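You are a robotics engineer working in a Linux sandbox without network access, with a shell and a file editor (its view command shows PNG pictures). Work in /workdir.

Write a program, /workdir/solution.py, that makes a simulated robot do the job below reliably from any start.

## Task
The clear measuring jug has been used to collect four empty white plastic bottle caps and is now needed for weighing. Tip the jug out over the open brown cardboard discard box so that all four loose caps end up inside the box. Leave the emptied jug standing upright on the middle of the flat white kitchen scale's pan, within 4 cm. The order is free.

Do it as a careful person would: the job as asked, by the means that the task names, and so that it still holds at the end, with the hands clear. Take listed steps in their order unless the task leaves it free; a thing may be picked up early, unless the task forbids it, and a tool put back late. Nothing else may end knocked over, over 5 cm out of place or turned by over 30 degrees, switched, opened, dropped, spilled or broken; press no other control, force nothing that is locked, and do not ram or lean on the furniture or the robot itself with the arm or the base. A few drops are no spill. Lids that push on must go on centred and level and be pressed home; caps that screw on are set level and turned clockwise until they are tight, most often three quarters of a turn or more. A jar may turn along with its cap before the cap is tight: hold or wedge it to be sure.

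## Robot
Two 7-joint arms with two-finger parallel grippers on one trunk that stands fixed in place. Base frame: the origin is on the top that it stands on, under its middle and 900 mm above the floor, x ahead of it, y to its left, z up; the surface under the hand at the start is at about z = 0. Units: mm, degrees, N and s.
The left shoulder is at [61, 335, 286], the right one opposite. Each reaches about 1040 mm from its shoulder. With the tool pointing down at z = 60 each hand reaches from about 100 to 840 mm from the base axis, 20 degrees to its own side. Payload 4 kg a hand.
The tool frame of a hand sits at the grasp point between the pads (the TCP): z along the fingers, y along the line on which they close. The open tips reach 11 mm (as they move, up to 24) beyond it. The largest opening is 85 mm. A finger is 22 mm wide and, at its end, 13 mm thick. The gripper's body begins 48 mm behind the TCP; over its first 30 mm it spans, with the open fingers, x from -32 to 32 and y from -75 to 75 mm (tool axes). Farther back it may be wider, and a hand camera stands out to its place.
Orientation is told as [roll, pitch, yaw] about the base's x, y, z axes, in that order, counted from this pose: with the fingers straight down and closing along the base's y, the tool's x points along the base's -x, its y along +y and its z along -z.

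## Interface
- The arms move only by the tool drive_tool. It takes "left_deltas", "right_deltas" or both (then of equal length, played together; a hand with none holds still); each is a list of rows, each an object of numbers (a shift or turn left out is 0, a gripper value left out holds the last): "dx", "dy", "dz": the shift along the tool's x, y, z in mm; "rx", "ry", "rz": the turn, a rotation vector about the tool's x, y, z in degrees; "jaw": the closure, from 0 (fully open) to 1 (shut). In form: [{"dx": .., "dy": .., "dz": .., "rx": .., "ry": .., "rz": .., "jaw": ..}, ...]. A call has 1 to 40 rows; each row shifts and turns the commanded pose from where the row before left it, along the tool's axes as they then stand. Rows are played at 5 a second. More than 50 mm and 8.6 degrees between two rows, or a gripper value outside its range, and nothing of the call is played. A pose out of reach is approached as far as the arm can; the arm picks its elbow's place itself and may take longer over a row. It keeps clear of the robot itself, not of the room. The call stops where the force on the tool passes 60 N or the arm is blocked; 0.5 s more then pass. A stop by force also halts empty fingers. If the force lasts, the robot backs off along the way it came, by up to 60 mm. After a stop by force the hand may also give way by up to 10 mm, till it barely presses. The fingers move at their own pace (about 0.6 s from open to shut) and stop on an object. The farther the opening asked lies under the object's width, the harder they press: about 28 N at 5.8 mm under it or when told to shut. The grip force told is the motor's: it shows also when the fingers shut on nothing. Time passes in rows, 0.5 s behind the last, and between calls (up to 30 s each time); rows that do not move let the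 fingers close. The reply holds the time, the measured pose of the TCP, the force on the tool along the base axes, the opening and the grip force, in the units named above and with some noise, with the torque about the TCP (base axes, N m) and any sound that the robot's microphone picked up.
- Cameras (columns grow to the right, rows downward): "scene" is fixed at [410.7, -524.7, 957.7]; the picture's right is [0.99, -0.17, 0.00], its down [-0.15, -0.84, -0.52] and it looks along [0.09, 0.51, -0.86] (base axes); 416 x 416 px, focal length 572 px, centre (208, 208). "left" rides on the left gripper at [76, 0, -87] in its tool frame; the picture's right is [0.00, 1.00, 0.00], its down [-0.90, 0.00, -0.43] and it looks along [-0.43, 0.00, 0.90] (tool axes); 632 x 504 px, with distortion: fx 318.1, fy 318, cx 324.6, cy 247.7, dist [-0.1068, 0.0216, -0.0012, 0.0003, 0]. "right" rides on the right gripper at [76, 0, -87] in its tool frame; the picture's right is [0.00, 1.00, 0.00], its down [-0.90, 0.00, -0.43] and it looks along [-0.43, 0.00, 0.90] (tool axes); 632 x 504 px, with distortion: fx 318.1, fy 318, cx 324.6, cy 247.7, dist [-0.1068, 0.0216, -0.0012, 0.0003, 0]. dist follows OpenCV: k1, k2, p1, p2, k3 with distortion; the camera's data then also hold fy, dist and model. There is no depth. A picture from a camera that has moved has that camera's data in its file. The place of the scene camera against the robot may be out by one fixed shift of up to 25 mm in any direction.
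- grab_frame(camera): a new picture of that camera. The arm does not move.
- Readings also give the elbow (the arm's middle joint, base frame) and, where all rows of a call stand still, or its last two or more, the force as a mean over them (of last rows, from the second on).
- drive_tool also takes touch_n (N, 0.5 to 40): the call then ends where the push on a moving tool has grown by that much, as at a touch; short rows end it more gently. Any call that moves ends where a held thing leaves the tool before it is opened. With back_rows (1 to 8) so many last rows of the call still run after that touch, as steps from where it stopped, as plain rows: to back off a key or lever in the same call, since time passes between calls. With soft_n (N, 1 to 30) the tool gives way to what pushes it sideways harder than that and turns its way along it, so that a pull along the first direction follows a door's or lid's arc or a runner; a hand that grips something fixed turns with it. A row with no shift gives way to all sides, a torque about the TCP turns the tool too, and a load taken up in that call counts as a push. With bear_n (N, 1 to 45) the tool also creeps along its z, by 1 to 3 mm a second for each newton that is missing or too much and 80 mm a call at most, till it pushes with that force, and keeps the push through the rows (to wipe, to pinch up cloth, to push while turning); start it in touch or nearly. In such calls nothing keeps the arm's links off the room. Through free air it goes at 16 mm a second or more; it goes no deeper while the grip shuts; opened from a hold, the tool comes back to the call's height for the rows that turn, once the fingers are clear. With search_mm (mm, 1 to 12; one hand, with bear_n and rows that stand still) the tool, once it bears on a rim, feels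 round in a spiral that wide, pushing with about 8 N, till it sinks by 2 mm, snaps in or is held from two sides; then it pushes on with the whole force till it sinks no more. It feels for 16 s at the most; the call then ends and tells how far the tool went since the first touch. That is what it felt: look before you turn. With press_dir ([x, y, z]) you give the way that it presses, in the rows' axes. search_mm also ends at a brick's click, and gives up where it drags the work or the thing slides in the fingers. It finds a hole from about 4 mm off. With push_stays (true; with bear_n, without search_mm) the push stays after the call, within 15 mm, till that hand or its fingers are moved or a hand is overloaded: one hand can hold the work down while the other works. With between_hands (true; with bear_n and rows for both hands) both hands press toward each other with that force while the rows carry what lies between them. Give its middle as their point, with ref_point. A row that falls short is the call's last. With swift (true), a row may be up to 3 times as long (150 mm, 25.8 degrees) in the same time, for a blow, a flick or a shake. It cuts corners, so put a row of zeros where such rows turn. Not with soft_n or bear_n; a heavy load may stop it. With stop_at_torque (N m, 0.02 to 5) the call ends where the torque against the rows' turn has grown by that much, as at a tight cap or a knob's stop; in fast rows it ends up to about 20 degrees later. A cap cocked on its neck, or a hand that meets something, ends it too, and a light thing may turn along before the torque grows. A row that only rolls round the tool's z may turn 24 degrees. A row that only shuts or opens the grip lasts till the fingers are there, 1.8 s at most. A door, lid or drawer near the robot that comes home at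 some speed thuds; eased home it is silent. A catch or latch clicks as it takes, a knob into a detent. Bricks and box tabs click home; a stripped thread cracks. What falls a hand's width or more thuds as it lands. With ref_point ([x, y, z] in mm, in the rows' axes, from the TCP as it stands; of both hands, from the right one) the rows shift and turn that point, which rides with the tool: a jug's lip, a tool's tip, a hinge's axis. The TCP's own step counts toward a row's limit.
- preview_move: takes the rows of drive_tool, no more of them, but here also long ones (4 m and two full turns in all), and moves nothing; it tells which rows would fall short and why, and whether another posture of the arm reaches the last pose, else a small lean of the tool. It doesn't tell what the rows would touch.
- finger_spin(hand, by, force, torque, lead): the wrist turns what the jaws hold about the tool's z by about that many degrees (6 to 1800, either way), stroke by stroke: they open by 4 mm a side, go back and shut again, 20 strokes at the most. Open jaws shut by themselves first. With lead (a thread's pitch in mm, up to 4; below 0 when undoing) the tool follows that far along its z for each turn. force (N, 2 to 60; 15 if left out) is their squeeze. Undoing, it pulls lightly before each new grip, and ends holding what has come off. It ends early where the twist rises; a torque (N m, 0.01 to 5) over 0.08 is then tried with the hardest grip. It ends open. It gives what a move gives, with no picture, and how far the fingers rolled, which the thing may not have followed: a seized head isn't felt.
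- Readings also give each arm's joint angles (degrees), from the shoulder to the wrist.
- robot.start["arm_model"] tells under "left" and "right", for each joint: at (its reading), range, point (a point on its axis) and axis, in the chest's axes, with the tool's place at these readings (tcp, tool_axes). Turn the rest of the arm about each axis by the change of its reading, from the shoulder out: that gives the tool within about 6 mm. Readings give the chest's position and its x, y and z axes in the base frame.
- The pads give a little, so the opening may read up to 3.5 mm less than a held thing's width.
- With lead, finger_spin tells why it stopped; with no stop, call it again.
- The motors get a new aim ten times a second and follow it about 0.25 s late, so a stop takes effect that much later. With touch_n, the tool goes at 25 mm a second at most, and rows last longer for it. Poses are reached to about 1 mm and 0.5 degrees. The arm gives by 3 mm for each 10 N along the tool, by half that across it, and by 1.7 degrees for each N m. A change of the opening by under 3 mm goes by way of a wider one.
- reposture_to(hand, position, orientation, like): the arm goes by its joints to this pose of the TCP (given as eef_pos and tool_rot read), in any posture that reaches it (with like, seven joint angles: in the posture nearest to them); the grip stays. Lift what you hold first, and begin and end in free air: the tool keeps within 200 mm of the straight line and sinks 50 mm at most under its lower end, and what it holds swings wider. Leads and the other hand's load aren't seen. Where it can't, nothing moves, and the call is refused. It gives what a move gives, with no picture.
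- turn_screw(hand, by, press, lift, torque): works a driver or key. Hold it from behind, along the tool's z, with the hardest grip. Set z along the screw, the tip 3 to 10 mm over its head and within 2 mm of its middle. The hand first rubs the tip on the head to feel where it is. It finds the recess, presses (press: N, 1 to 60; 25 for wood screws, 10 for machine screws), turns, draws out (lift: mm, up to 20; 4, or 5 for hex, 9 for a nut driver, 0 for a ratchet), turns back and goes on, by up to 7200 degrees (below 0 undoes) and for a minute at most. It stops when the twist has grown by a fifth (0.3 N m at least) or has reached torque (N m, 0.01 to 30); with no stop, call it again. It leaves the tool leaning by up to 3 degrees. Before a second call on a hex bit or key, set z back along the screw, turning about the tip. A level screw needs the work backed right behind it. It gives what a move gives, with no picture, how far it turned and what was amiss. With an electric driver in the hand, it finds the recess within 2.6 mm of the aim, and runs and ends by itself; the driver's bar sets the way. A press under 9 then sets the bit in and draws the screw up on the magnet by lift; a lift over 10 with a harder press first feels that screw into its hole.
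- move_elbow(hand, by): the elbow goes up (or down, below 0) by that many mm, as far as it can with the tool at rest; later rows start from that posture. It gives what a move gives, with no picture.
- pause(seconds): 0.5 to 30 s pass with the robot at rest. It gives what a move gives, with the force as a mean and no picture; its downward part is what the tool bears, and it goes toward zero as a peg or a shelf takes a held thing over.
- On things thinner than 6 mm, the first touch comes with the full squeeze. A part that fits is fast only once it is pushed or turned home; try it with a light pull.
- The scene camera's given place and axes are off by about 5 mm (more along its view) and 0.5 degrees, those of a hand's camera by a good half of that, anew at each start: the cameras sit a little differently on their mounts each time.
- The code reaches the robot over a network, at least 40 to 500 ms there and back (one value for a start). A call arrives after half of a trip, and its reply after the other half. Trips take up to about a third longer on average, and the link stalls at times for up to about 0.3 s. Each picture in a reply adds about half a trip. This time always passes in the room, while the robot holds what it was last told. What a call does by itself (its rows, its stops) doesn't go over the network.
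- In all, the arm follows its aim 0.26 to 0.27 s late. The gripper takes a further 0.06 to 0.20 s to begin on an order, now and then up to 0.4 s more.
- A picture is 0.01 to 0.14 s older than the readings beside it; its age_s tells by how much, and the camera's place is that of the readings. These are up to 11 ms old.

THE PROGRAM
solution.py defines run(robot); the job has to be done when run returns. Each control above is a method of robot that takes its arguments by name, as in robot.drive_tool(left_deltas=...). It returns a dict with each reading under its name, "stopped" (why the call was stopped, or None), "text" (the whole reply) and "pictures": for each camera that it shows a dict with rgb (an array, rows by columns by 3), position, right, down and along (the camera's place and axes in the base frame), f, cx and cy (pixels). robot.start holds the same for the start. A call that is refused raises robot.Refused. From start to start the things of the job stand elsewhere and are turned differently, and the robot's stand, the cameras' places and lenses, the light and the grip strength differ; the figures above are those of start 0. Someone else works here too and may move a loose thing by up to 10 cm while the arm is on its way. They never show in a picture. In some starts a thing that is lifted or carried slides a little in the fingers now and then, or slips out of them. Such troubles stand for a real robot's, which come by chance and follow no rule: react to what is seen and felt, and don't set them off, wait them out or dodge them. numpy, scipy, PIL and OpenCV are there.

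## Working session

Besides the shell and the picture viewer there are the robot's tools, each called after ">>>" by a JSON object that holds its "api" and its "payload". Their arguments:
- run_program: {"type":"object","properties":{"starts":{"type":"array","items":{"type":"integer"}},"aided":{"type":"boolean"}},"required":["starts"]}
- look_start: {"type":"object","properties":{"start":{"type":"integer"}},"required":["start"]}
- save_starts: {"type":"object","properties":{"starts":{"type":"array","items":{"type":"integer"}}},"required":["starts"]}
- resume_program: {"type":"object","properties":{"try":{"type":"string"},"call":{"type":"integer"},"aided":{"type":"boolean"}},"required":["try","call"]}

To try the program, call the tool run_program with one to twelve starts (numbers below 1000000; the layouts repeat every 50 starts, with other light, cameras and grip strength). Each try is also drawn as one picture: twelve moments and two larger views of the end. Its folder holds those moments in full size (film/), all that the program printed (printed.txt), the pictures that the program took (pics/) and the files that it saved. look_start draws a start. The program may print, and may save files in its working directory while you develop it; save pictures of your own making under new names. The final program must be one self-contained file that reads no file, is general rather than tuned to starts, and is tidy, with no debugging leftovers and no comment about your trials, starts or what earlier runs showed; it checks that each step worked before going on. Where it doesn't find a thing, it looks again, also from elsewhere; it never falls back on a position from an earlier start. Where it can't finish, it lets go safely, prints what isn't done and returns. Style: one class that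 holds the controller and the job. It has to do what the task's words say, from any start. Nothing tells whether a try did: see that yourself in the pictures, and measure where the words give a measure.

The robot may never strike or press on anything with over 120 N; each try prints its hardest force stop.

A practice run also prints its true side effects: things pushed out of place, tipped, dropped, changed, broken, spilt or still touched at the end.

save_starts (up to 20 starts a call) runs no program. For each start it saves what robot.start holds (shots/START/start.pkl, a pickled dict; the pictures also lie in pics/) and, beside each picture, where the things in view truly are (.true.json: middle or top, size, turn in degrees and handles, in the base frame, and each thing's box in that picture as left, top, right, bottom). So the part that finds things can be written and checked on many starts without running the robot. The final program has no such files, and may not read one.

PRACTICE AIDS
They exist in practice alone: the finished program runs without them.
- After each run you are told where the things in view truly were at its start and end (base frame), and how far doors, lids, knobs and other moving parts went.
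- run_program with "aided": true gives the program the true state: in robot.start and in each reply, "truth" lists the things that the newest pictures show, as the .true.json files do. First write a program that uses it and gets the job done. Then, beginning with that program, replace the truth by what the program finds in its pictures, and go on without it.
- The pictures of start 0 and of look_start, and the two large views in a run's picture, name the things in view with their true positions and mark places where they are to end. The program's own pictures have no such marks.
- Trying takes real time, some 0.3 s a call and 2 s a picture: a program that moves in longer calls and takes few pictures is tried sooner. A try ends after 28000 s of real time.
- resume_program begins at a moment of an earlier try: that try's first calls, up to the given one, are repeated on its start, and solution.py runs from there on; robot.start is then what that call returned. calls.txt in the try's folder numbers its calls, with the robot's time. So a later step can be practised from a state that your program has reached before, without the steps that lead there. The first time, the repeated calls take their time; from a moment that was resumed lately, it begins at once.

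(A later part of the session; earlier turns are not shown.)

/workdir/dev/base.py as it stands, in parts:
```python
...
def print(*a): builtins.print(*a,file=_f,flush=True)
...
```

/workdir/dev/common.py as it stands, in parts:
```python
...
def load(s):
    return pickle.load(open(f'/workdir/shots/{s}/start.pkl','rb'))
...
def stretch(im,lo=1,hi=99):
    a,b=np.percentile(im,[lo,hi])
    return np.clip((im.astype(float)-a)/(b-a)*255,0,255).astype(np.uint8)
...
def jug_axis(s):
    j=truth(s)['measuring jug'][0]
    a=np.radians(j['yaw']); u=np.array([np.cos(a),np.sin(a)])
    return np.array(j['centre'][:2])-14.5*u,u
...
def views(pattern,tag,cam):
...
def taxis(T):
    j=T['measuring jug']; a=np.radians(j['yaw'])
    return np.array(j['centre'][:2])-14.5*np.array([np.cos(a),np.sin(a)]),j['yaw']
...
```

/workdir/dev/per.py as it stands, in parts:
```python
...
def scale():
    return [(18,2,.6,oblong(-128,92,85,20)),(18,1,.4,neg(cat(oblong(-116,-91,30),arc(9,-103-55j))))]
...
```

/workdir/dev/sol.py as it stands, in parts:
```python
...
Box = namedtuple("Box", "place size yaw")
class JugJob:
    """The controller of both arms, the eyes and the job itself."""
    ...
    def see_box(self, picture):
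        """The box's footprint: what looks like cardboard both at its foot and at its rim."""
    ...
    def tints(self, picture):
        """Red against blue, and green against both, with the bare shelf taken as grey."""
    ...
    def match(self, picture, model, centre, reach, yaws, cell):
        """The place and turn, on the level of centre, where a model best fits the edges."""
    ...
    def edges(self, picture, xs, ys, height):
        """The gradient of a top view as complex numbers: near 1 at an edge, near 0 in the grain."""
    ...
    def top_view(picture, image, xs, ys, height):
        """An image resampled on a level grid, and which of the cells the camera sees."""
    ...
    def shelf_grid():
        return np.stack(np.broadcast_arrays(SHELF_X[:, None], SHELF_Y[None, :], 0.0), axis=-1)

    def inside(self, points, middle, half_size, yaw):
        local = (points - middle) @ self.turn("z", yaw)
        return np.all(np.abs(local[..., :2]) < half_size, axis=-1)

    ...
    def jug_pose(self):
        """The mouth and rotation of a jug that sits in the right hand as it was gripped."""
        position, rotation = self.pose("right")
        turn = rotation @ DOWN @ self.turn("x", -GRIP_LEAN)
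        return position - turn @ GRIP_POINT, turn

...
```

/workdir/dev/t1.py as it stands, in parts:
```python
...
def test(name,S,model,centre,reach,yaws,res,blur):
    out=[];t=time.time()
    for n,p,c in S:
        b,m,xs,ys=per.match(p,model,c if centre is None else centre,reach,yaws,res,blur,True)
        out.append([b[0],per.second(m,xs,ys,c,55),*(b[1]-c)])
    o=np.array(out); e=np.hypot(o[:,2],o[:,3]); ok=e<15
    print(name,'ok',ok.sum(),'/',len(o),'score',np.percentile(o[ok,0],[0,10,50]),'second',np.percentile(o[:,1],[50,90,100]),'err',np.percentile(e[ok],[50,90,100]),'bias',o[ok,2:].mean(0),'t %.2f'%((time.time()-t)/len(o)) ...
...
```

>>> {"api": "run_program", "payload": {"starts": [50,51,52,54,55,56]}}

```text
start 50: the program ran to its end; ended at 69 s after 38 calls; force stops 0; side effects: none; picture: runs/008_start50/film.png
truly, at the start (base frame, mm): measuring jug middle [557.0, -64.0, 73.0], turned -171.0 degrees; delivery carton middle [369.0, 186.0, 75.0], turned -92.0 degrees; kitchen scale pan top [448.0, -255.0, 18.0], turned -90.0 degrees; bottle cap middle [587.0, -40.0, 12.0], turned -79.0 degrees; bottle cap middle [593.0, -78.0, 12.0], turned -83.0 degrees; bottle cap middle [548.0, -46.0, 12.0], turned -83.0 degrees; bottle cap middle [555.0, -85.0, 12.0], turned -80.0 degrees; bottle cap middle [444.0, -403.0, 190.0], turned -93.0 degrees; bottle cap middle [445.0, 425.0, 196.0], turned -80.0 degrees; bottle cap middle [515.0, -397.0, 190.0], turned -90.0 degrees; bottle cap middle [524.0, 428.0, 196.0], turned -110.0 degrees; bottle cap middle [588.0, -406.0, 190.0], turned -88.0 degrees; bottle cap middle [442.0, -502.0, 190.0], turned -92.0 degrees; green tea bottle middle [444.0, -403.0, 97.0], turned -93.0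 degrees; bottle cap middle [440.0, 512.0, 196.0], turned -95.0 degrees; kitchen scale tare button middle [344.0, -310.0, 19.0], slid to -0.0 (shut 0.0, open 2.0)
truly, at the end (base frame, mm): measuring jug middle [463.0, -246.0, 91.0], turned 6.0 degrees; delivery carton middle [369.0, 186.0, 75.0], turned -92.0 degrees; kitchen scale pan top [448.0, -255.0, 18.0], turned -90.0 degrees; bottle cap middle [310.0, 129.0, 26.0], turned 20.0 degrees; bottle cap middle [433.0, 266.0, 25.0], turned 20.0 degrees; bottle cap middle [334.0, 85.0, 27.0], turned -32.0 degrees; bottle cap middle [419.0, 135.0, 14.0], turned -123.0 degrees; bottle cap middle [444.0, -403.0, 190.0], turned -93.0 degrees; bottle cap middle [515.0, -397.0, 190.0], turned -90.0 degrees; bottle cap middle [588.0, -406.0, 190.0], turned -88.0 degrees; kitchen scale middle [430.0, -255.0, 9.0], turned -90.0 degrees; green tea bottle middle [444.0, -403.0, 97.0], turned -93.0 degrees; green tea bottle middle [515.0, -397.0, 97.0], turned -90.0 degrees; kitchen scale tare button middle [344.0, -310.0, 19.0], slid to -0.0 (shut 0.0, open 2.0); bottle cap middle [442.0, -502.0, 190.0], turned -92.0 degrees; bottle cap middle [515.0, -504.0, 190.0], turned -89.0 degrees
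truly, parts that move: kitchen scale tare button slides from 0 (shut) to 2 (open) mm: -0 at the start, -0 to -0 on the way, -0 at the end; green power key slides from 0 (shut) to 4 (open) mm: -0 at the start, -0 to -0 on the way, -0 at the end; clear ticket flap turns from 0 (shut) to 105 (open) degrees: -0 at the start, -0 to -0 on the way, -0 at the end
Done: the four caps are in the box and the empty jug stands on the scale.

start 51: the program ran to its end; ended at 70 s after 38 calls; force stops 0; side effects: none; picture: runs/008_start51/film.png
truly, at the start (base frame, mm): measuring jug middle [436.0, 70.0, 73.0], turned -168.0 degrees; delivery carton middle [428.0, 297.0, 75.0], turned -178.0 degrees; kitchen scale pan top [448.0, -205.0, 18.0], turned -90.0 degrees; bottle cap middle [465.0, 96.0, 12.0], turned -77.0 degrees; bottle cap middle [473.0, 58.0, 12.0], turned -80.0 degrees; bottle cap middle [427.0, 88.0, 12.0], turned -80.0 degrees; bottle cap middle [435.0, 50.0, 12.0], turned -77.0 degrees; bottle cap middle [515.0, -347.0, 190.0], turned -90.0 degrees; bottle cap middle [444.0, -353.0, 190.0], turned -93.0 degrees; bottle cap middle [445.0, 475.0, 196.0], turned -80.0 degrees; bottle cap middle [588.0, -356.0, 190.0], turned -88.0 degrees; kitchen scale middle [430.0, -205.0, 9.0], turned -90.0 degrees; bottle cap middle [524.0, 478.0, 196.0], turned -110.0 degrees; green tea bottle middle [515.0, -347.0, 97.0], turned -90.0 degrees; green tea bottle middle [444.0, -353.0, 97.0], turned -93.0 degrees; bottle cap middle [440.0, 562.0, 196.0], turned -95.0 degrees
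truly, at the end (base frame, mm): measuring jug middle [458.0, -203.0, 91.0], turned 3.0 degrees; delivery carton middle [428.0, 297.0, 75.0], turned -178.0 degrees; kitchen scale pan top [448.0, -205.0, 18.0], turned -90.0 degrees; bottle cap middle [457.0, 273.0, 14.0], turned -114.0 degrees; bottle cap middle [531.0, 281.0, 25.0], turned 13.0 degrees; bottle cap middle [385.0, 296.0, 14.0], turned -162.0 degrees; bottle cap middle [463.0, 235.0, 14.0], turned -26.0 degrees; bottle cap middle [444.0, -353.0, 190.0], turned -93.0 degrees; bottle cap middle [515.0, -347.0, 190.0], turned -90.0 degrees; bottle cap middle [588.0, -356.0, 190.0], turned -88.0 degrees; kitchen scale middle [430.0, -205.0, 9.0], turned -90.0 degrees; green tea bottle middle [444.0, -353.0, 97.0], turned -93.0 degrees; green tea bottle middle [515.0, -347.0, 97.0], turned -90.0 degrees; bottle cap middle [442.0, -452.0, 190.0], turned -92.0 degrees; kitchen scale tare button middle [344.0, -260.0, 19.0], slid to -0.0 (shut 0.0, open 2.0); green tea bottle middle [588.0, -356.0, 97.0], turned -88.0 degrees
truly, parts that move: green power key slides from 0 (shut) to 4 (open) mm: -0 at the start, -0 to -0 on the way, -0 at the end; clear ticket flap turns from 0 (shut) to 105 (open) degrees: -0 at the start, -0 to -0 on the way, -0 at the end; kitchen scale tare button slides from 0 (shut) to 2 (open) mm: -0 at the start, -0 to -0 on the way, -0 at the end
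Done: the four caps are in the box and the empty jug stands on the scale.

start 52: the program ran to its end; ended at 82 s after 38 calls; force stops 0; side effects: none; picture: runs/008_start52/film.png
truly, at the start (base frame, mm): measuring jug middle [364.0, 13.0, 73.0], turned 3.0 degrees; delivery carton middle [462.0, 248.0, 75.0], turned -90.0 degrees; kitchen scale pan top [448.0, -205.0, 18.0], turned -90.0 degrees; bottle cap middle [331.0, -9.0, 12.0], turned 94.0 degrees; bottle cap middle [329.0, 31.0, 12.0], turned 91.0 degrees; bottle cap middle [370.0, -7.0, 12.0], turned 91.0 degrees; bottle cap middle [368.0, 32.0, 12.0], turned 94.0 degrees; bottle cap middle [444.0, -353.0, 190.0], turned -93.0 degrees; bottle cap middle [515.0, -347.0, 190.0], turned -90.0 degrees; bottle cap middle [445.0, 475.0, 196.0], turned -80.0 degrees; bottle cap middle [588.0, -356.0, 190.0], turned -88.0 degrees; bottle cap middle [524.0, 478.0, 196.0], turned -110.0 degrees; kitchen scale middle [430.0, -205.0, 9.0], turned -90.0 degrees; kitchen scale tare button middle [344.0, -260.0, 19.0], slid to -0.0 (shut 0.0, open 2.0); green tea bottle middle [444.0, -353.0, 97.0], turned -93.0 degrees; bottle cap middle [442.0, -452.0, 190.0], turned -92.0 degrees
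truly, at the end (base frame, mm): measuring jug middle [435.0, -200.0, 91.0], turned 178.0 degrees; delivery carton middle [462.0, 248.0, 75.0], turned -90.0 degrees; kitchen scale pan top [448.0, -205.0, 18.0], turned -90.0 degrees; bottle cap middle [428.0, 203.0, 14.0], turned -24.0 degrees; bottle cap middle [508.0, 189.0, 14.0], turned 124.0 degrees; bottle cap middle [457.0, 229.0, 14.0], turned -113.0 degrees; bottle cap middle [427.0, 151.0, 14.0], turned -101.0 degrees; bottle cap middle [444.0, -353.0, 190.0], turned -93.0 degrees; bottle cap middle [515.0, -347.0, 190.0], turned -90.0 degrees; bottle cap middle [588.0, -356.0, 190.0], turned -88.0 degrees; kitchen scale middle [430.0, -205.0, 9.0], turned -90.0 degrees; green tea bottle middle [444.0, -353.0, 97.0], turned -93.0 degrees; green tea bottle middle [515.0, -347.0, 97.0], turned -90.0 degrees; bottle cap middle [442.0, -452.0, 190.0], turned -92.0 degrees; kitchen scale tare button middle [344.0, -260.0, 19.0], slid to -0.0 (shut 0.0, open 2.0); green tea bottle middle [588.0, -356.0, 97.0], turned -88.0 degrees
truly, parts that move: kitchen scale tare button slides from 0 (shut) to 2 (open) mm: -0 at the start, -0 to -0 on the way, -0 at the end; green power key slides from 0 (shut) to 4 (open) mm: -0 at the start, -0 to -0 on the way, -0 at the end; clear ticket flap turns from 0 (shut) to 105 (open) degrees: -0 at the start, -0 to -0 on the way, -0 at the end
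Done: the four caps are in the box and the empty jug stands on the scale.

start 54: the program ran to its end; ended at 72 s after 38 calls; force stops 0; side effects: none; picture: runs/008_start54/film.png
truly, at the start (base frame, mm): measuring jug middle [508.0, 69.0, 73.0], turned -178.0 degrees; delivery carton middle [512.0, 298.0, 75.0], turned -90.0 degrees; kitchen scale pan top [498.0, -155.0, 18.0], turned -90.0 degrees; bottle cap middle [541.0, 90.0, 12.0], turned -86.0 degrees; bottle cap middle [543.0, 51.0, 12.0], turned -89.0 degrees; bottle cap middle [502.0, 89.0, 12.0], turned -89.0 degrees; bottle cap middle [504.0, 50.0, 12.0], turned -87.0 degrees; bottle cap middle [494.0, -303.0, 190.0], turned -93.0 degrees; bottle cap middle [565.0, -297.0, 190.0], turned -90.0 degrees; bottle cap middle [495.0, 525.0, 196.0], turned -80.0 degrees
truly, at the end (base frame, mm): measuring jug middle [514.0, -145.0, 91.0], turned 6.0 degrees; delivery carton middle [512.0, 298.0, 75.0], turned -90.0 degrees; kitchen scale pan top [498.0, -155.0, 18.0], turned -90.0 degrees; bottle cap middle [540.0, 252.0, 14.0], turned 114.0 degrees; bottle cap middle [507.0, 211.0, 14.0], turned 167.0 degrees; bottle cap middle [462.0, 291.0, 14.0], turned -177.0 degrees; bottle cap middle [468.0, 199.0, 14.0], turned 95.0 degrees; bottle cap middle [494.0, -303.0, 190.0], turned -93.0 degrees; bottle cap middle [565.0, -297.0, 190.0], turned -90.0 degrees; bottle cap middle [638.0, -306.0, 190.0], turned -88.0 degrees; kitchen scale middle [480.0, -155.0, 9.0], turned -90.0 degrees; green tea bottle middle [494.0, -303.0, 97.0], turned -93.0 degrees; green tea bottle middle [565.0, -297.0, 97.0], turned -90.0 degrees; kitchen scale tare button middle [394.0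, -210.0, 19.0], slid to -0.0 (shut 0.0, open 2.0); bottle cap middle [492.0, -402.0, 190.0], turned -92.0 degrees; green tea bottle middle [638.0, -306.0, 97.0], turned -88.0 degrees
truly, parts that move: green power key slides from 0 (shut) to 4 (open) mm: -0 at the start, -0 to -0 on the way, -0 at the end; kitchen scale tare button slides from 0 (shut) to 2 (open) mm: -0 at the start, -0 to -0 on the way, -0 at the end; clear ticket flap turns from 0 (shut) to 105 (open) degrees: -0 at the start, -0 to -0 on the way, -0 at the end
Done: the four caps are in the box and the empty jug stands on the scale.

start 55: the program ran to its end; ended at 67 s after 38 calls; force stops 0; side effects: none; picture: runs/008_start55/film.png
truly, at the start (base frame, mm): measuring jug middle [429.0, 0.0, 73.0], turned -12.0 degrees; delivery carton middle [442.0, 242.0, 75.0], turned 86.0 degrees; kitchen scale pan top [448.0, -205.0, 18.0], turned -90.0 degrees; bottle cap middle [392.0, -12.0, 12.0], turned 79.0 degrees; bottle cap middle [400.0, 26.0, 12.0], turned 76.0 degrees; bottle cap middle [430.0, -20.0, 12.0], turned 76.0 degrees; bottle cap middle [438.0, 18.0, 12.0], turned 79.0 degrees; bottle cap middle [444.0, -353.0, 190.0], turned -93.0 degrees; bottle cap middle [515.0, -347.0, 190.0], turned -90.0 degrees; bottle cap middle [445.0, 475.0, 196.0], turned -80.0 degrees; bottle cap middle [588.0, -356.0, 190.0], turned -88.0 degrees; kitchen scale middle [430.0, -205.0, 9.0], turned -90.0 degrees; green tea bottle middle [444.0, -353.0, 97.0], turned -93.0 degrees; kitchen scale tare button middle [344.0, -260.0, 19.0], slid to -0.0 (shut 0.0, open 2.0); bottle cap middle [442.0, -452.0, 190.0], turned -92.0 degrees; bottle cap middle [524.0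, 478.0, 196.0], turned -110.0 degrees
truly, at the end (base frame, mm): measuring jug middle [434.0, -196.0, 91.0], turned 163.0 degrees; delivery carton middle [442.0, 242.0, 75.0], turned 86.0 degrees; kitchen scale pan top [448.0, -205.0, 18.0], turned -90.0 degrees; bottle cap middle [440.0, 156.0, 14.0], turned -146.0 degrees; bottle cap middle [495.0, 181.0, 14.0], turned 91.0 degrees; bottle cap middle [392.0, 145.0, 14.0], turned 148.0 degrees; bottle cap middle [479.0, 137.0, 14.0], turned -155.0 degrees; bottle cap middle [444.0, -353.0, 190.0], turned -93.0 degrees; bottle cap middle [515.0, -347.0, 190.0], turned -90.0 degrees; bottle cap middle [588.0, -356.0, 190.0], turned -88.0 degrees; kitchen scale middle [430.0, -205.0, 9.0], turned -90.0 degrees; green tea bottle middle [444.0, -353.0, 97.0], turned -93.0 degrees; green tea bottle middle [515.0, -347.0, 97.0], turned -90.0 degrees; bottle cap middle [442.0, -452.0, 190.0], turned -92.0 degrees; kitchen scale tare button middle [344.0, -260.0, 19.0], slid to -0.0 (shut 0.0, open 2.0); green tea bottle middle [588.0, -356.0, 97.0], turned -88.0 degrees
truly, parts that move: kitchen scale tare button slides from 0 (shut) to 2 (open) mm: -0 at the start, -0 to -0 on the way, -0 at the end; green power key slides from 0 (shut) to 4 (open) mm: -0 at the start, -0 to -0 on the way, -0 at the end; clear ticket flap turns from 0 (shut) to 105 (open) degrees: -0 at the start, -0 to -0 on the way, -0 at the end
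Done: the four caps are in the box and the empty jug stands on the scale.

start 56: the program ran to its end; ended at 78 s after 38 calls; force stops 0; side effects: none; picture: runs/008_start56/film.png
truly, at the start (base frame, mm): measuring jug middle [560.0, 0.0, 73.0], turned 12.0 degrees; delivery carton middle [512.0, 248.0, 75.0], turned -90.0 degrees; kitchen scale pan top [498.0, -205.0, 18.0], turned -90.0 degrees; bottle cap middle [531.0, -26.0, 12.0], turned 104.0 degrees; bottle cap middle [523.0, 12.0, 12.0], turned 100.0 degrees; bottle cap middle [569.0, -18.0, 12.0], turned 100.0 degrees; bottle cap middle [561.0, 20.0, 12.0], turned 103.0 degrees; bottle cap middle [494.0, -353.0, 190.0], turned -93.0 degrees; bottle cap middle [565.0, -347.0, 190.0], turned -90.0 degrees; kitchen scale tare button middle [394.0, -260.0, 19.0], slid to -0.0 (shut 0.0, open 2.0); bottle cap middle [492.0, -452.0, 190.0], turned -92.0 degrees; green tea bottle middle [494.0, -353.0, 97.0], turned -93.0 degrees; kitchen scale middle [480.0, -205.0, 9.0], turned -90.0 degrees; bottle cap middle [638.0, -356.0, 190.0], turned -88.0 degrees; bottle cap middle [495.0, 475.0, 196.0], turned -80.0 degrees; price ticket middle [320.0, -188.0, -25.0], turned -90.0 degrees
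truly, at the end (base frame, mm): measuring jug middle [497.0, -213.0, 91.0], turned -170.0 degrees; delivery carton middle [512.0, 248.0, 75.0], turned -90.0 degrees; kitchen scale pan top [498.0, -205.0, 18.0], turned -90.0 degrees; bottle cap middle [514.0, 149.0, 25.0], turned 90.0 degrees; bottle cap middle [479.0, 189.0, 25.0], turned 133.0 degrees; bottle cap middle [540.0, 227.0, 14.0], turned -101.0 degrees; bottle cap middle [512.0, 202.0, 22.0], turned 170.0 degrees; bottle cap middle [494.0, -353.0, 190.0], turned -93.0 degrees; bottle cap middle [565.0, -347.0, 190.0], turned -90.0 degrees; bottle cap middle [638.0, -356.0, 190.0], turned -88.0 degrees; kitchen scale middle [480.0, -205.0, 9.0], turned -90.0 degrees; green tea bottle middle [494.0, -353.0, 97.0], turned -93.0 degrees; green tea bottle middle [565.0, -347.0, 97.0], turned -90.0 degrees; bottle cap middle [492.0, -452.0, 190.0], turned -92.0 degrees; kitchen scale tare button middle [394.0, -260.0, 19.0], slid to -0.0 (shut 0.0, open 2.0); green tea bottle middle [638.0, -356.0, 97.0], turned -88.0 degrees
truly, parts that move: kitchen scale tare button slides from 0 (shut) to 2 (open) mm: -0 at the start, -0 to -0 on the way, -0 at the end; green power key slides from 0 (shut) to 4 (open) mm: -0 at the start, -0 to -0 on the way, -0 at the end; clear ticket flap turns from 0 (shut) to 105 (open) degrees: -0 at the start, -0 to -0 on the way, -0 at the end
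Done: the four caps are in the box and the empty jug stands on the scale.
```

```bash
cd /workdir/dev; cat ../runs/008_start56/trace.txt | cut -c1-170; grep -h -E "rim_model" ../runs/008_*/trace.txt
```

```text
 look 0 left
    see_box Box(place=array([511., 254.,   0.]), size=array([264., 186.]), yaw=90.0)
find_jug<work r t 9.4 [421, -30, 431] Fz -0.3 w 85.0 0.1 q [27, 24, -24, 54, 10, 103, 133] el 666
 look 1 right
    scale_model 0.71 [ 490. -202.   18.] 0.0
    foot_model 0.30 [299.5 416.    0. ] 0.0
    foot_model 0.29 [556.    0.5  18. ] 0.0
    caps_model 0.87 [539.5  -2.5   0. ] 10.0
    caps_model 0.84 [532.  -4.  18.] 10.0
pick_up<work r t 13.8 [538, -1, 340] Fz -0.1 w 85.0 0.0 q [26, 42, -22, 42, 15, 98, 139] el 603
 look 2 right
    foot_model 0.25 [556.  -80.5   0. ] 0.0
    foot_model 0.28 [529.  -4.  18.] 0.0
    caps_model 0.94 [541.   -2.5   0. ] 10.0
    caps_model 0.91 [538.   -2.5  18. ] 10.0
    rim_model 0.31 [541.   -1.5   0. ] 270.0
    grip_side -90
pick_up<work r t 16.3 [541, -58, 190] Fz 1.2 w 51.3 0.1 q [14, 39, -24, 76, 13, 65, 142] el 614
 look 3 right
    foot_model 0.23 [559.  -77.5   0. ] 0.0
    foot_model 0.23 [562.   2.  18.] 0.0
    caps_model 0.91 [541.   -2.5   0. ] 10.0
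    caps_model 0.57 [535.  -7.  18.] 10.0
pick_up<work r t 20.7 [542, -61, 114] Fz -0.6 w 51.3 0.0 q [14, 44, -22, 81, 15, 56, 141] el 590
 look 4 right
    foot_model 0.27 [647.5 -77.5   0. ] 0.0
    foot_model 0.27 [628.  -71.5  18. ] 0.0
    caps_model 0.85 [541.  -4.   0.] 10.0
    caps_model 0.35 [ 608.5 -110.5   18. ] 10.0
grip r t 22.8 [542, -60, 114] Fz 0.9 w 4.5 22.4 q [14, 44, -23, 81, 15, 56, 141] el 588
pick_up<work r t 24.4 [541, -59, 145] Fz -2.4 w 4.5 22.6 q [14, 42, -23, 79, 14, 60, 141] el 599
pick_up<work r t 26.1 [540, -59, 304] Fz -2.3 w 4.5 22.4 q [15, 35, -25, 62, 11, 84, 144] el 632
pour<work r t 33.4 [406, 15, 306] Fz -2.6 w 4.3 22.1 q [46, 27, 0, 71, 2, 85, -52] el 660
pour<work r t 36.4 [405, 4, 382] Fz -1.8 w 4.3 21.0 q [3, 13, -5, 120, -84, 67, 39] el 698
 look 5 left
    see_box Box(place=array([511., 255.,   0.]), size=array([262., 186.]), yaw=90.0)
 look 6 left
pour<work r t 41.0 [518, 347, 385] Fz -1.6 w 4.3 21.5 q [38, 43, -8, 68, -80, 37, 10] el 595
 look 7 left
    box_moved False
pour<work r t 43.8 [516, 318, 353] Fz -2.4 w 4.3 22.0 q [28, 49, -18, 83, -114, 48, 55] el 560
pour<work r t 47.8 [510, 253, 314] Fz -1.8 w 4.3 22.0 q [23, 70, -23, 86, -123, 86, 82] el 432 heard: thud, thud, thud, thud
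withdraw<pour r t 53.1 [404, -2, 383] Fz -2.2 w 4.0 22.0 q [-6, 16, -14, 123, -87, 69, 46] el 693
withdraw<pour r t 57.0 [405, 17, 307] Fz -1.3 w 4.0 21.2 q [42, 28, -9, 71, 7, 85, -55] el 658
check_pour<work r t 59.6 [495, -104, 306] Fz -0.8 w 4.0 21.5 q [26, 27, -6, 71, 6, 84, -37] el 661
count_boxed<check_pour l t 61.8 [468, 255, 415] Fz -0.2 w 85.0 0.0 q [-7, 1, -21, 89, 5, 72, -15] el 708
 look 8 left
    see_box Box(place=array([517., 249.,   0.]), size=array([250., 174.]), yaw=90.0)
    see_boxed 4
put_on_scale<work r t 66.2 [495, -106, 305] Fz -2.2 w 4.0 22.0 q [26, 27, -6, 71, 6, 84, -37] el 659
find_scale<put_on_scale r t 67.1 [496, -106, 305] Fz -1.4 w 4.0 21.3 q [26, 27, -6, 72, 6, 83, -37] el 663
 look 9 right
    scale_model 0.63 [ 502. -208.   18.] 0.0
put_on_scale<work r t 68.7 [506, -152, 304] Fz -1.3 w 4.0 21.5 q [21, 26, -5, 74, 6, 82, -31] el 665
put_on_scale<work r t 70.3 [506, -153, 174] Fz -0.5 w 4.0 21.9 q [21, 32, -4, 89, 7, 62, -33] el 644
 look 10 right
    scale_model 0.47 [ 499. -208.   18.] 0.0
set_down<put_on_scale r t 73.4 [509, -152, 146] Fz -3.1 w 4.0 21.9 q [21, 34, -4, 90, 7, 58, -33] el 633 stopped in row 9 (right hand): the force on the tool changed by a
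grip r t 74.8 [509, -152, 146] Fz -0.4 w 51.7 0.0 q [21, 34, -4, 90, 7, 58, -33] el 630
withdraw<set_down r t 77.3 [510, -152, 303] Fz 0.4 w 51.7 0.0 q [21, 26, -4, 73, 6, 83, -31] el 664
 look 11 right
    scale_model 0.61 [ 502. -208.   18.] 0.0
    foot_model 0.74 [ 512.5 -215.5    0. ] 0.0
    foot_model 0.88 [ 517.  -212.5   18. ] 0.0
    rim_model 0.76 [571.5 -63.5   0. ] 190.0
    rim_model 0.82 [453.5  70.5   0. ] 190.0
    rim_model 0.55 [345.5   5.    0. ] 5.0
    rim_model 0.52 [523.5  61.5   0. ] 180.0
    rim_model 0.58 [411.   -3.5   0. ] 350.0
    rim_model 0.31 [541.   -1.5   0. ] 270.0
```

View /workdir/runs/008_start56/film.png

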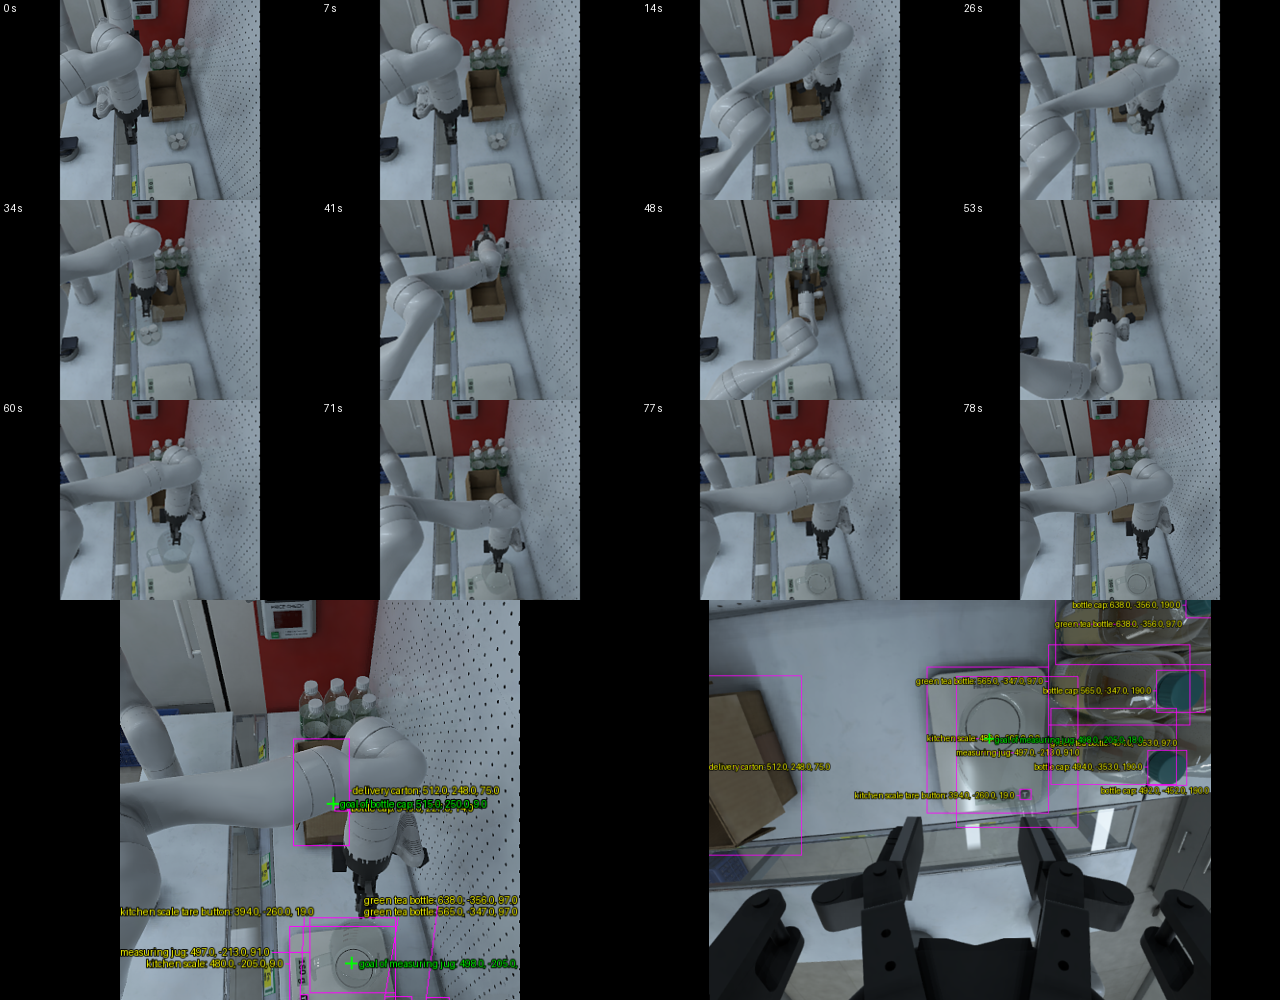

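```bash
cd /workdir/dev; cat > lk.py <<'EOF'
import sys
from common import *
ims=[]
for a in sys.argv[1:]:
    r,ks=a.split(':'); L=pickle.load(open(f'../runs/{r}/looks.pkl','rb'))
    for k in ks.split(','):
        w,c,p,_=L[int(k)]; im=cv2.resize(stretch(p['rgb'],0.5,99.8),(474,378),interpolation=cv2.INTER_AREA)
        cv2.putText(im,f'{r} {k} {w}',(3,14),0,0.45,(255,0,0),1); ims.append(im)
while len(ims)%3: ims.append(ims[0]*0)
cv2.imwrite('z.png',np.vstack([np.hstack(ims[i:i+3]) for i in range(0,len(ims),3)])[:,:,::-1])
EOF
python lk.py 008_start56:2,9,10 008_start54:2,10,11; grep -h scale_model ../runs/008_*/trace.txt | awk '{printf "%s ", $2; if (NR%4==0) print ""}'
```

```text
0.76 0.59 0.49 0.64 
0.82 0.70 0.57 0.68 
0.71 0.60 0.51 0.59 
0.80 0.63 0.55 0.65 
0.74 0.59 0.52 0.57 
0.71 0.63 0.47 0.61 
```

View /workdir/dev/z.png

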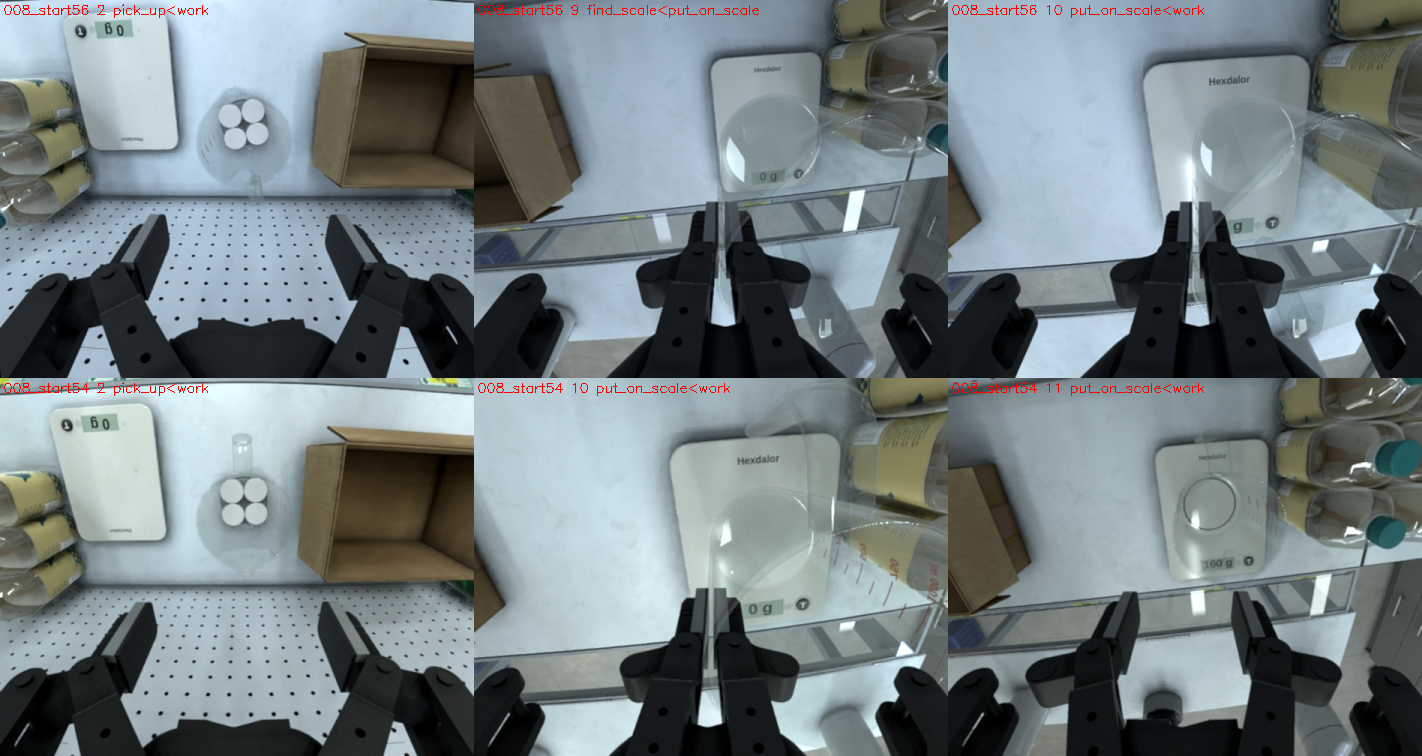

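```bash
cd /workdir/dev; cat > t14.py <<'EOF'
from common import *
import sol, re
np.set_printoptions(precision=2,suppress=True,linewidth=200)
class R: start=load(0)
j=sol.JugJob(R)
H=[(n,p,taxis(T)[0],taxis(T)[1]) for n,p,T in views('007','h3','right')+views('007','eh3','right')]
for d in sorted(glob.glob('../runs/008_*')):
    s=int(d.split('start')[1])%50; c,u=jug_axis(s); H.append((d,pickle.load(open(d+'/looks.pkl','rb'))[2][2],c,np.degrees(np.arctan2(u[1],u[0]))))
tiles=[]
for n,p,c,y in H[-4:]:
    row=[]
    for z in (145,132):
        g=j.edges(p,c[0]+np.arange(-120,121,1.),c[1]+np.arange(-100,100,1.),z)
        hsv=np.dstack([(np.angle(g)%(2*np.pi))/np.pi*90,np.full(g.shape,255),np.abs(g)*255]).astype(np.uint8)
        t=cv2.cvtColor(hsv,cv2.COLOR_HSV2BGR); t=cv2.resize(t,None,fx=1.7,fy=1.7,interpolation=cv2.INTER_NEAREST)
        if z==132:
            for _,_,_,o in j.rim_model[1:]:
                for q in o[0][::6]*np.exp(1j*np.radians(y)): cv2.circle(t,(int((q.imag+100)*1.7),int((q.real+120)*1.7)),1,(255,255,255),-1)
        else:
            for q in j.rim_model[0][3][0][::10]*np.exp(1j*np.radians(y)): cv2.circle(t,(int((q.imag+100)*1.7),int((q.real+120)*1.7)),1,(255,255,255),-1)
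        row.append(t)
    tiles.append(np.vstack(row))
cv2.imwrite('z.png',np.hstack(tiles))
EOF
python t14.py
```

```text
(no output)
```

View /workdir/dev/z.png

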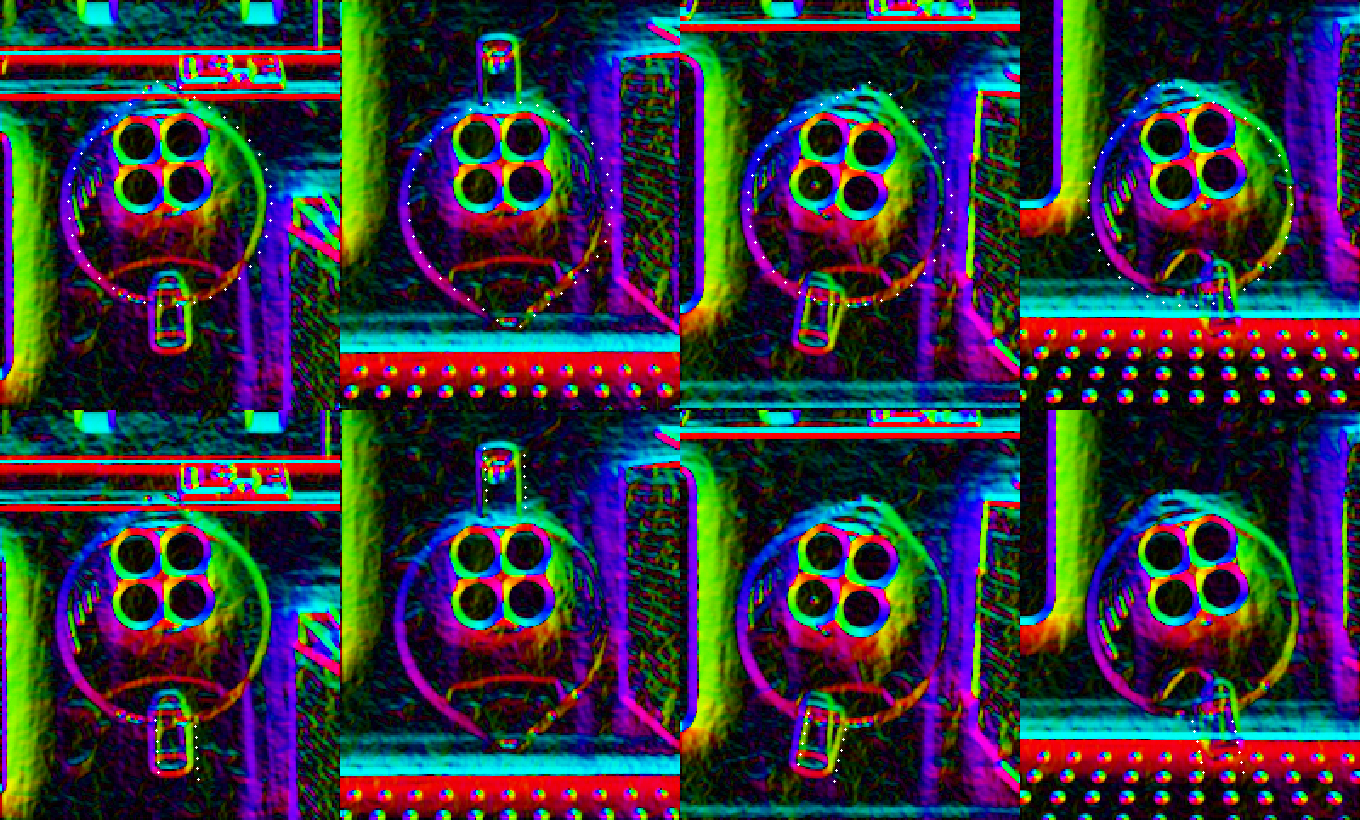

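```bash
cd /workdir/dev; cat > t15.py <<'EOF'
from t1 import *
import sol
class R: start=load(0)
j=sol.JugJob(R)
def pan(T): return np.array(T['kitchen scale pan']['top'][:2])
M=per.scale()
for tag in ('toscale','over','away'):
    S=[(n,p,pan(T)) for n,p,T in views('005,006',tag,'right')]
    for res in (3,2):
        test(tag+str(res),S,M,None,130,range(-28,29,4),res,0.9)
# single cap in the held jug
for tag in ('up','yaw','toscale','righted'):
    o=[]
    for d in sorted(glob.glob('../runs/00[567]_*')):
        L=pickle.load(open(d+'/log.pkl','rb'))
        for t,r in L:
            if 'right_eef_pos' in r: st=r
            if t==tag and 'right' in (r.get('pictures') or {}):
                j.state=st; foot=j.jug_pose()[0]-152*sol.UP
                o.append(j.match(r['pictures']['right'],j.cap_model,foot,(36,36),[0],1.5).score)
    print(tag,np.percentile(o,[0,10,50,90,100]))
A=views('005,006','check','left')
for n,p,T in A:
    box=j.see_box(p) or sol.Box(np.r_[T['delivery carton']['centre'][:2],0],np.array([260,180.]),T['delivery carton']['yaw'])
    w=j.top_view(p,j.tints(p)[0],sol.SHELF_X,sol.SHELF_Y,20.5)[0]; floor=j.inside(j.shelf_grid(),box.place,box.size/2,box.yaw)
    print(n[9:],*[np.sort(a[a>0.1]).round(2) for a in [cv2.connectedComponentsWithStats(np.uint8((w<k*np.median(w[floor]))&floor))[2][1:,4]*4/1195 for k in (0.7,0.8)]],end=' | ')
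EOF
python t15.py
```

```text
toscale3 ok 20 / 20 score [0.6  0.61 0.66] second [0.24 0.26 0.28] err [3.   4.24 6.71] bias [-0.3 -0.6] t 0.09 []
toscale2 ok 20 / 20 score [0.71 0.73 0.76] second [0.28 0.3  0.3 ] err [2.83 4.47 4.47] bias [ 1.  -0.2] t 0.15 []
over3 ok 20 / 20 score [0.5  0.53 0.57] second [0.3  0.33 0.33] err [3.   6.07 6.71] bias [-2.4  -0.15] t 0.09 []
over2 ok 20 / 20 score [0.47 0.56 0.61] second [0.3  0.33 0.33] err [2.83 4.47 4.47] bias [-0.6  0.2] t 0.13 []
away3 ok 20 / 20 score [0.51 0.52 0.56] second [0.36 0.37 0.4 ] err [3.   4.24 9.49] bias [-0.15  0.15] t 0.09 []
away2 ok 20 / 20 score [0.58 0.63 0.66] second [0.33 0.35 0.36] err [2.83 4.47 6.32] bias [0.2 0.2] t 0.13 []
up [0.78 0.8  0.87 0.92 0.95]
yaw [0.75 0.83 0.88 0.91 0.92]
toscale [0.28 0.32 0.35 0.38 0.42]
righted [0.41 0.41 0.44 0.5  0.52]
11 [1.26 2.34] [1.31 2.43] | 13 [0.84 1.24 1.97] [0.88 1.28 2.07] | 16 [0.76 2.95] [0.82 3.03] | 3 [1.25 3.62] [1.31 3.76] | 30 [0.61 0.73 1.15 1.17] [0.65 0.77 1.19 1.22] | 39 [1.21 1.24 1.71] [1.24 1.29 1.8 ] | 7 [1.19 1.22 1.23 1.26] [1.24 1.25 1.28 1.29] | 9 [1.24 3.63] [1.28 3.8 ] | 10 [0.77 0.79 1.21 1.33] [0.81 0.84 1.26 1.4 ] | 12 [1.15 1.22 1.22 1.24] [1.23 1.26 1.28 1.3 ] | 14 [1.16 1.17 1.21 1.22] [1.2  1.22 1.23 1.28] | 15 [0.9  1.24 2.41] [0.95 1.31 2.48] | 17 [1.16 1.22 1.22 1.23] [1.23 1.27 2.55] | 18 [1.2  1.24 2.38] [1.24 1.29 2.45] | 19 [0.85 1.21 1.26 1.29] [0.89 1.25 1.31 1.34] | 20 [0.73 0.74 0.79 1.22] [0.76 0.78 0.84 1.28] | 21 [0.77 1.23 2.5 ] [0.82 1.28 2.58] | 22 [1.19 1.22 1.23 1.24] [1.24 1.28 1.28 1.3 ] | 23 [0.71 1.24 2.42] [0.75 1.29 2.51] | 8 [1.19 2.55] [1.24 2.65] | 
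```

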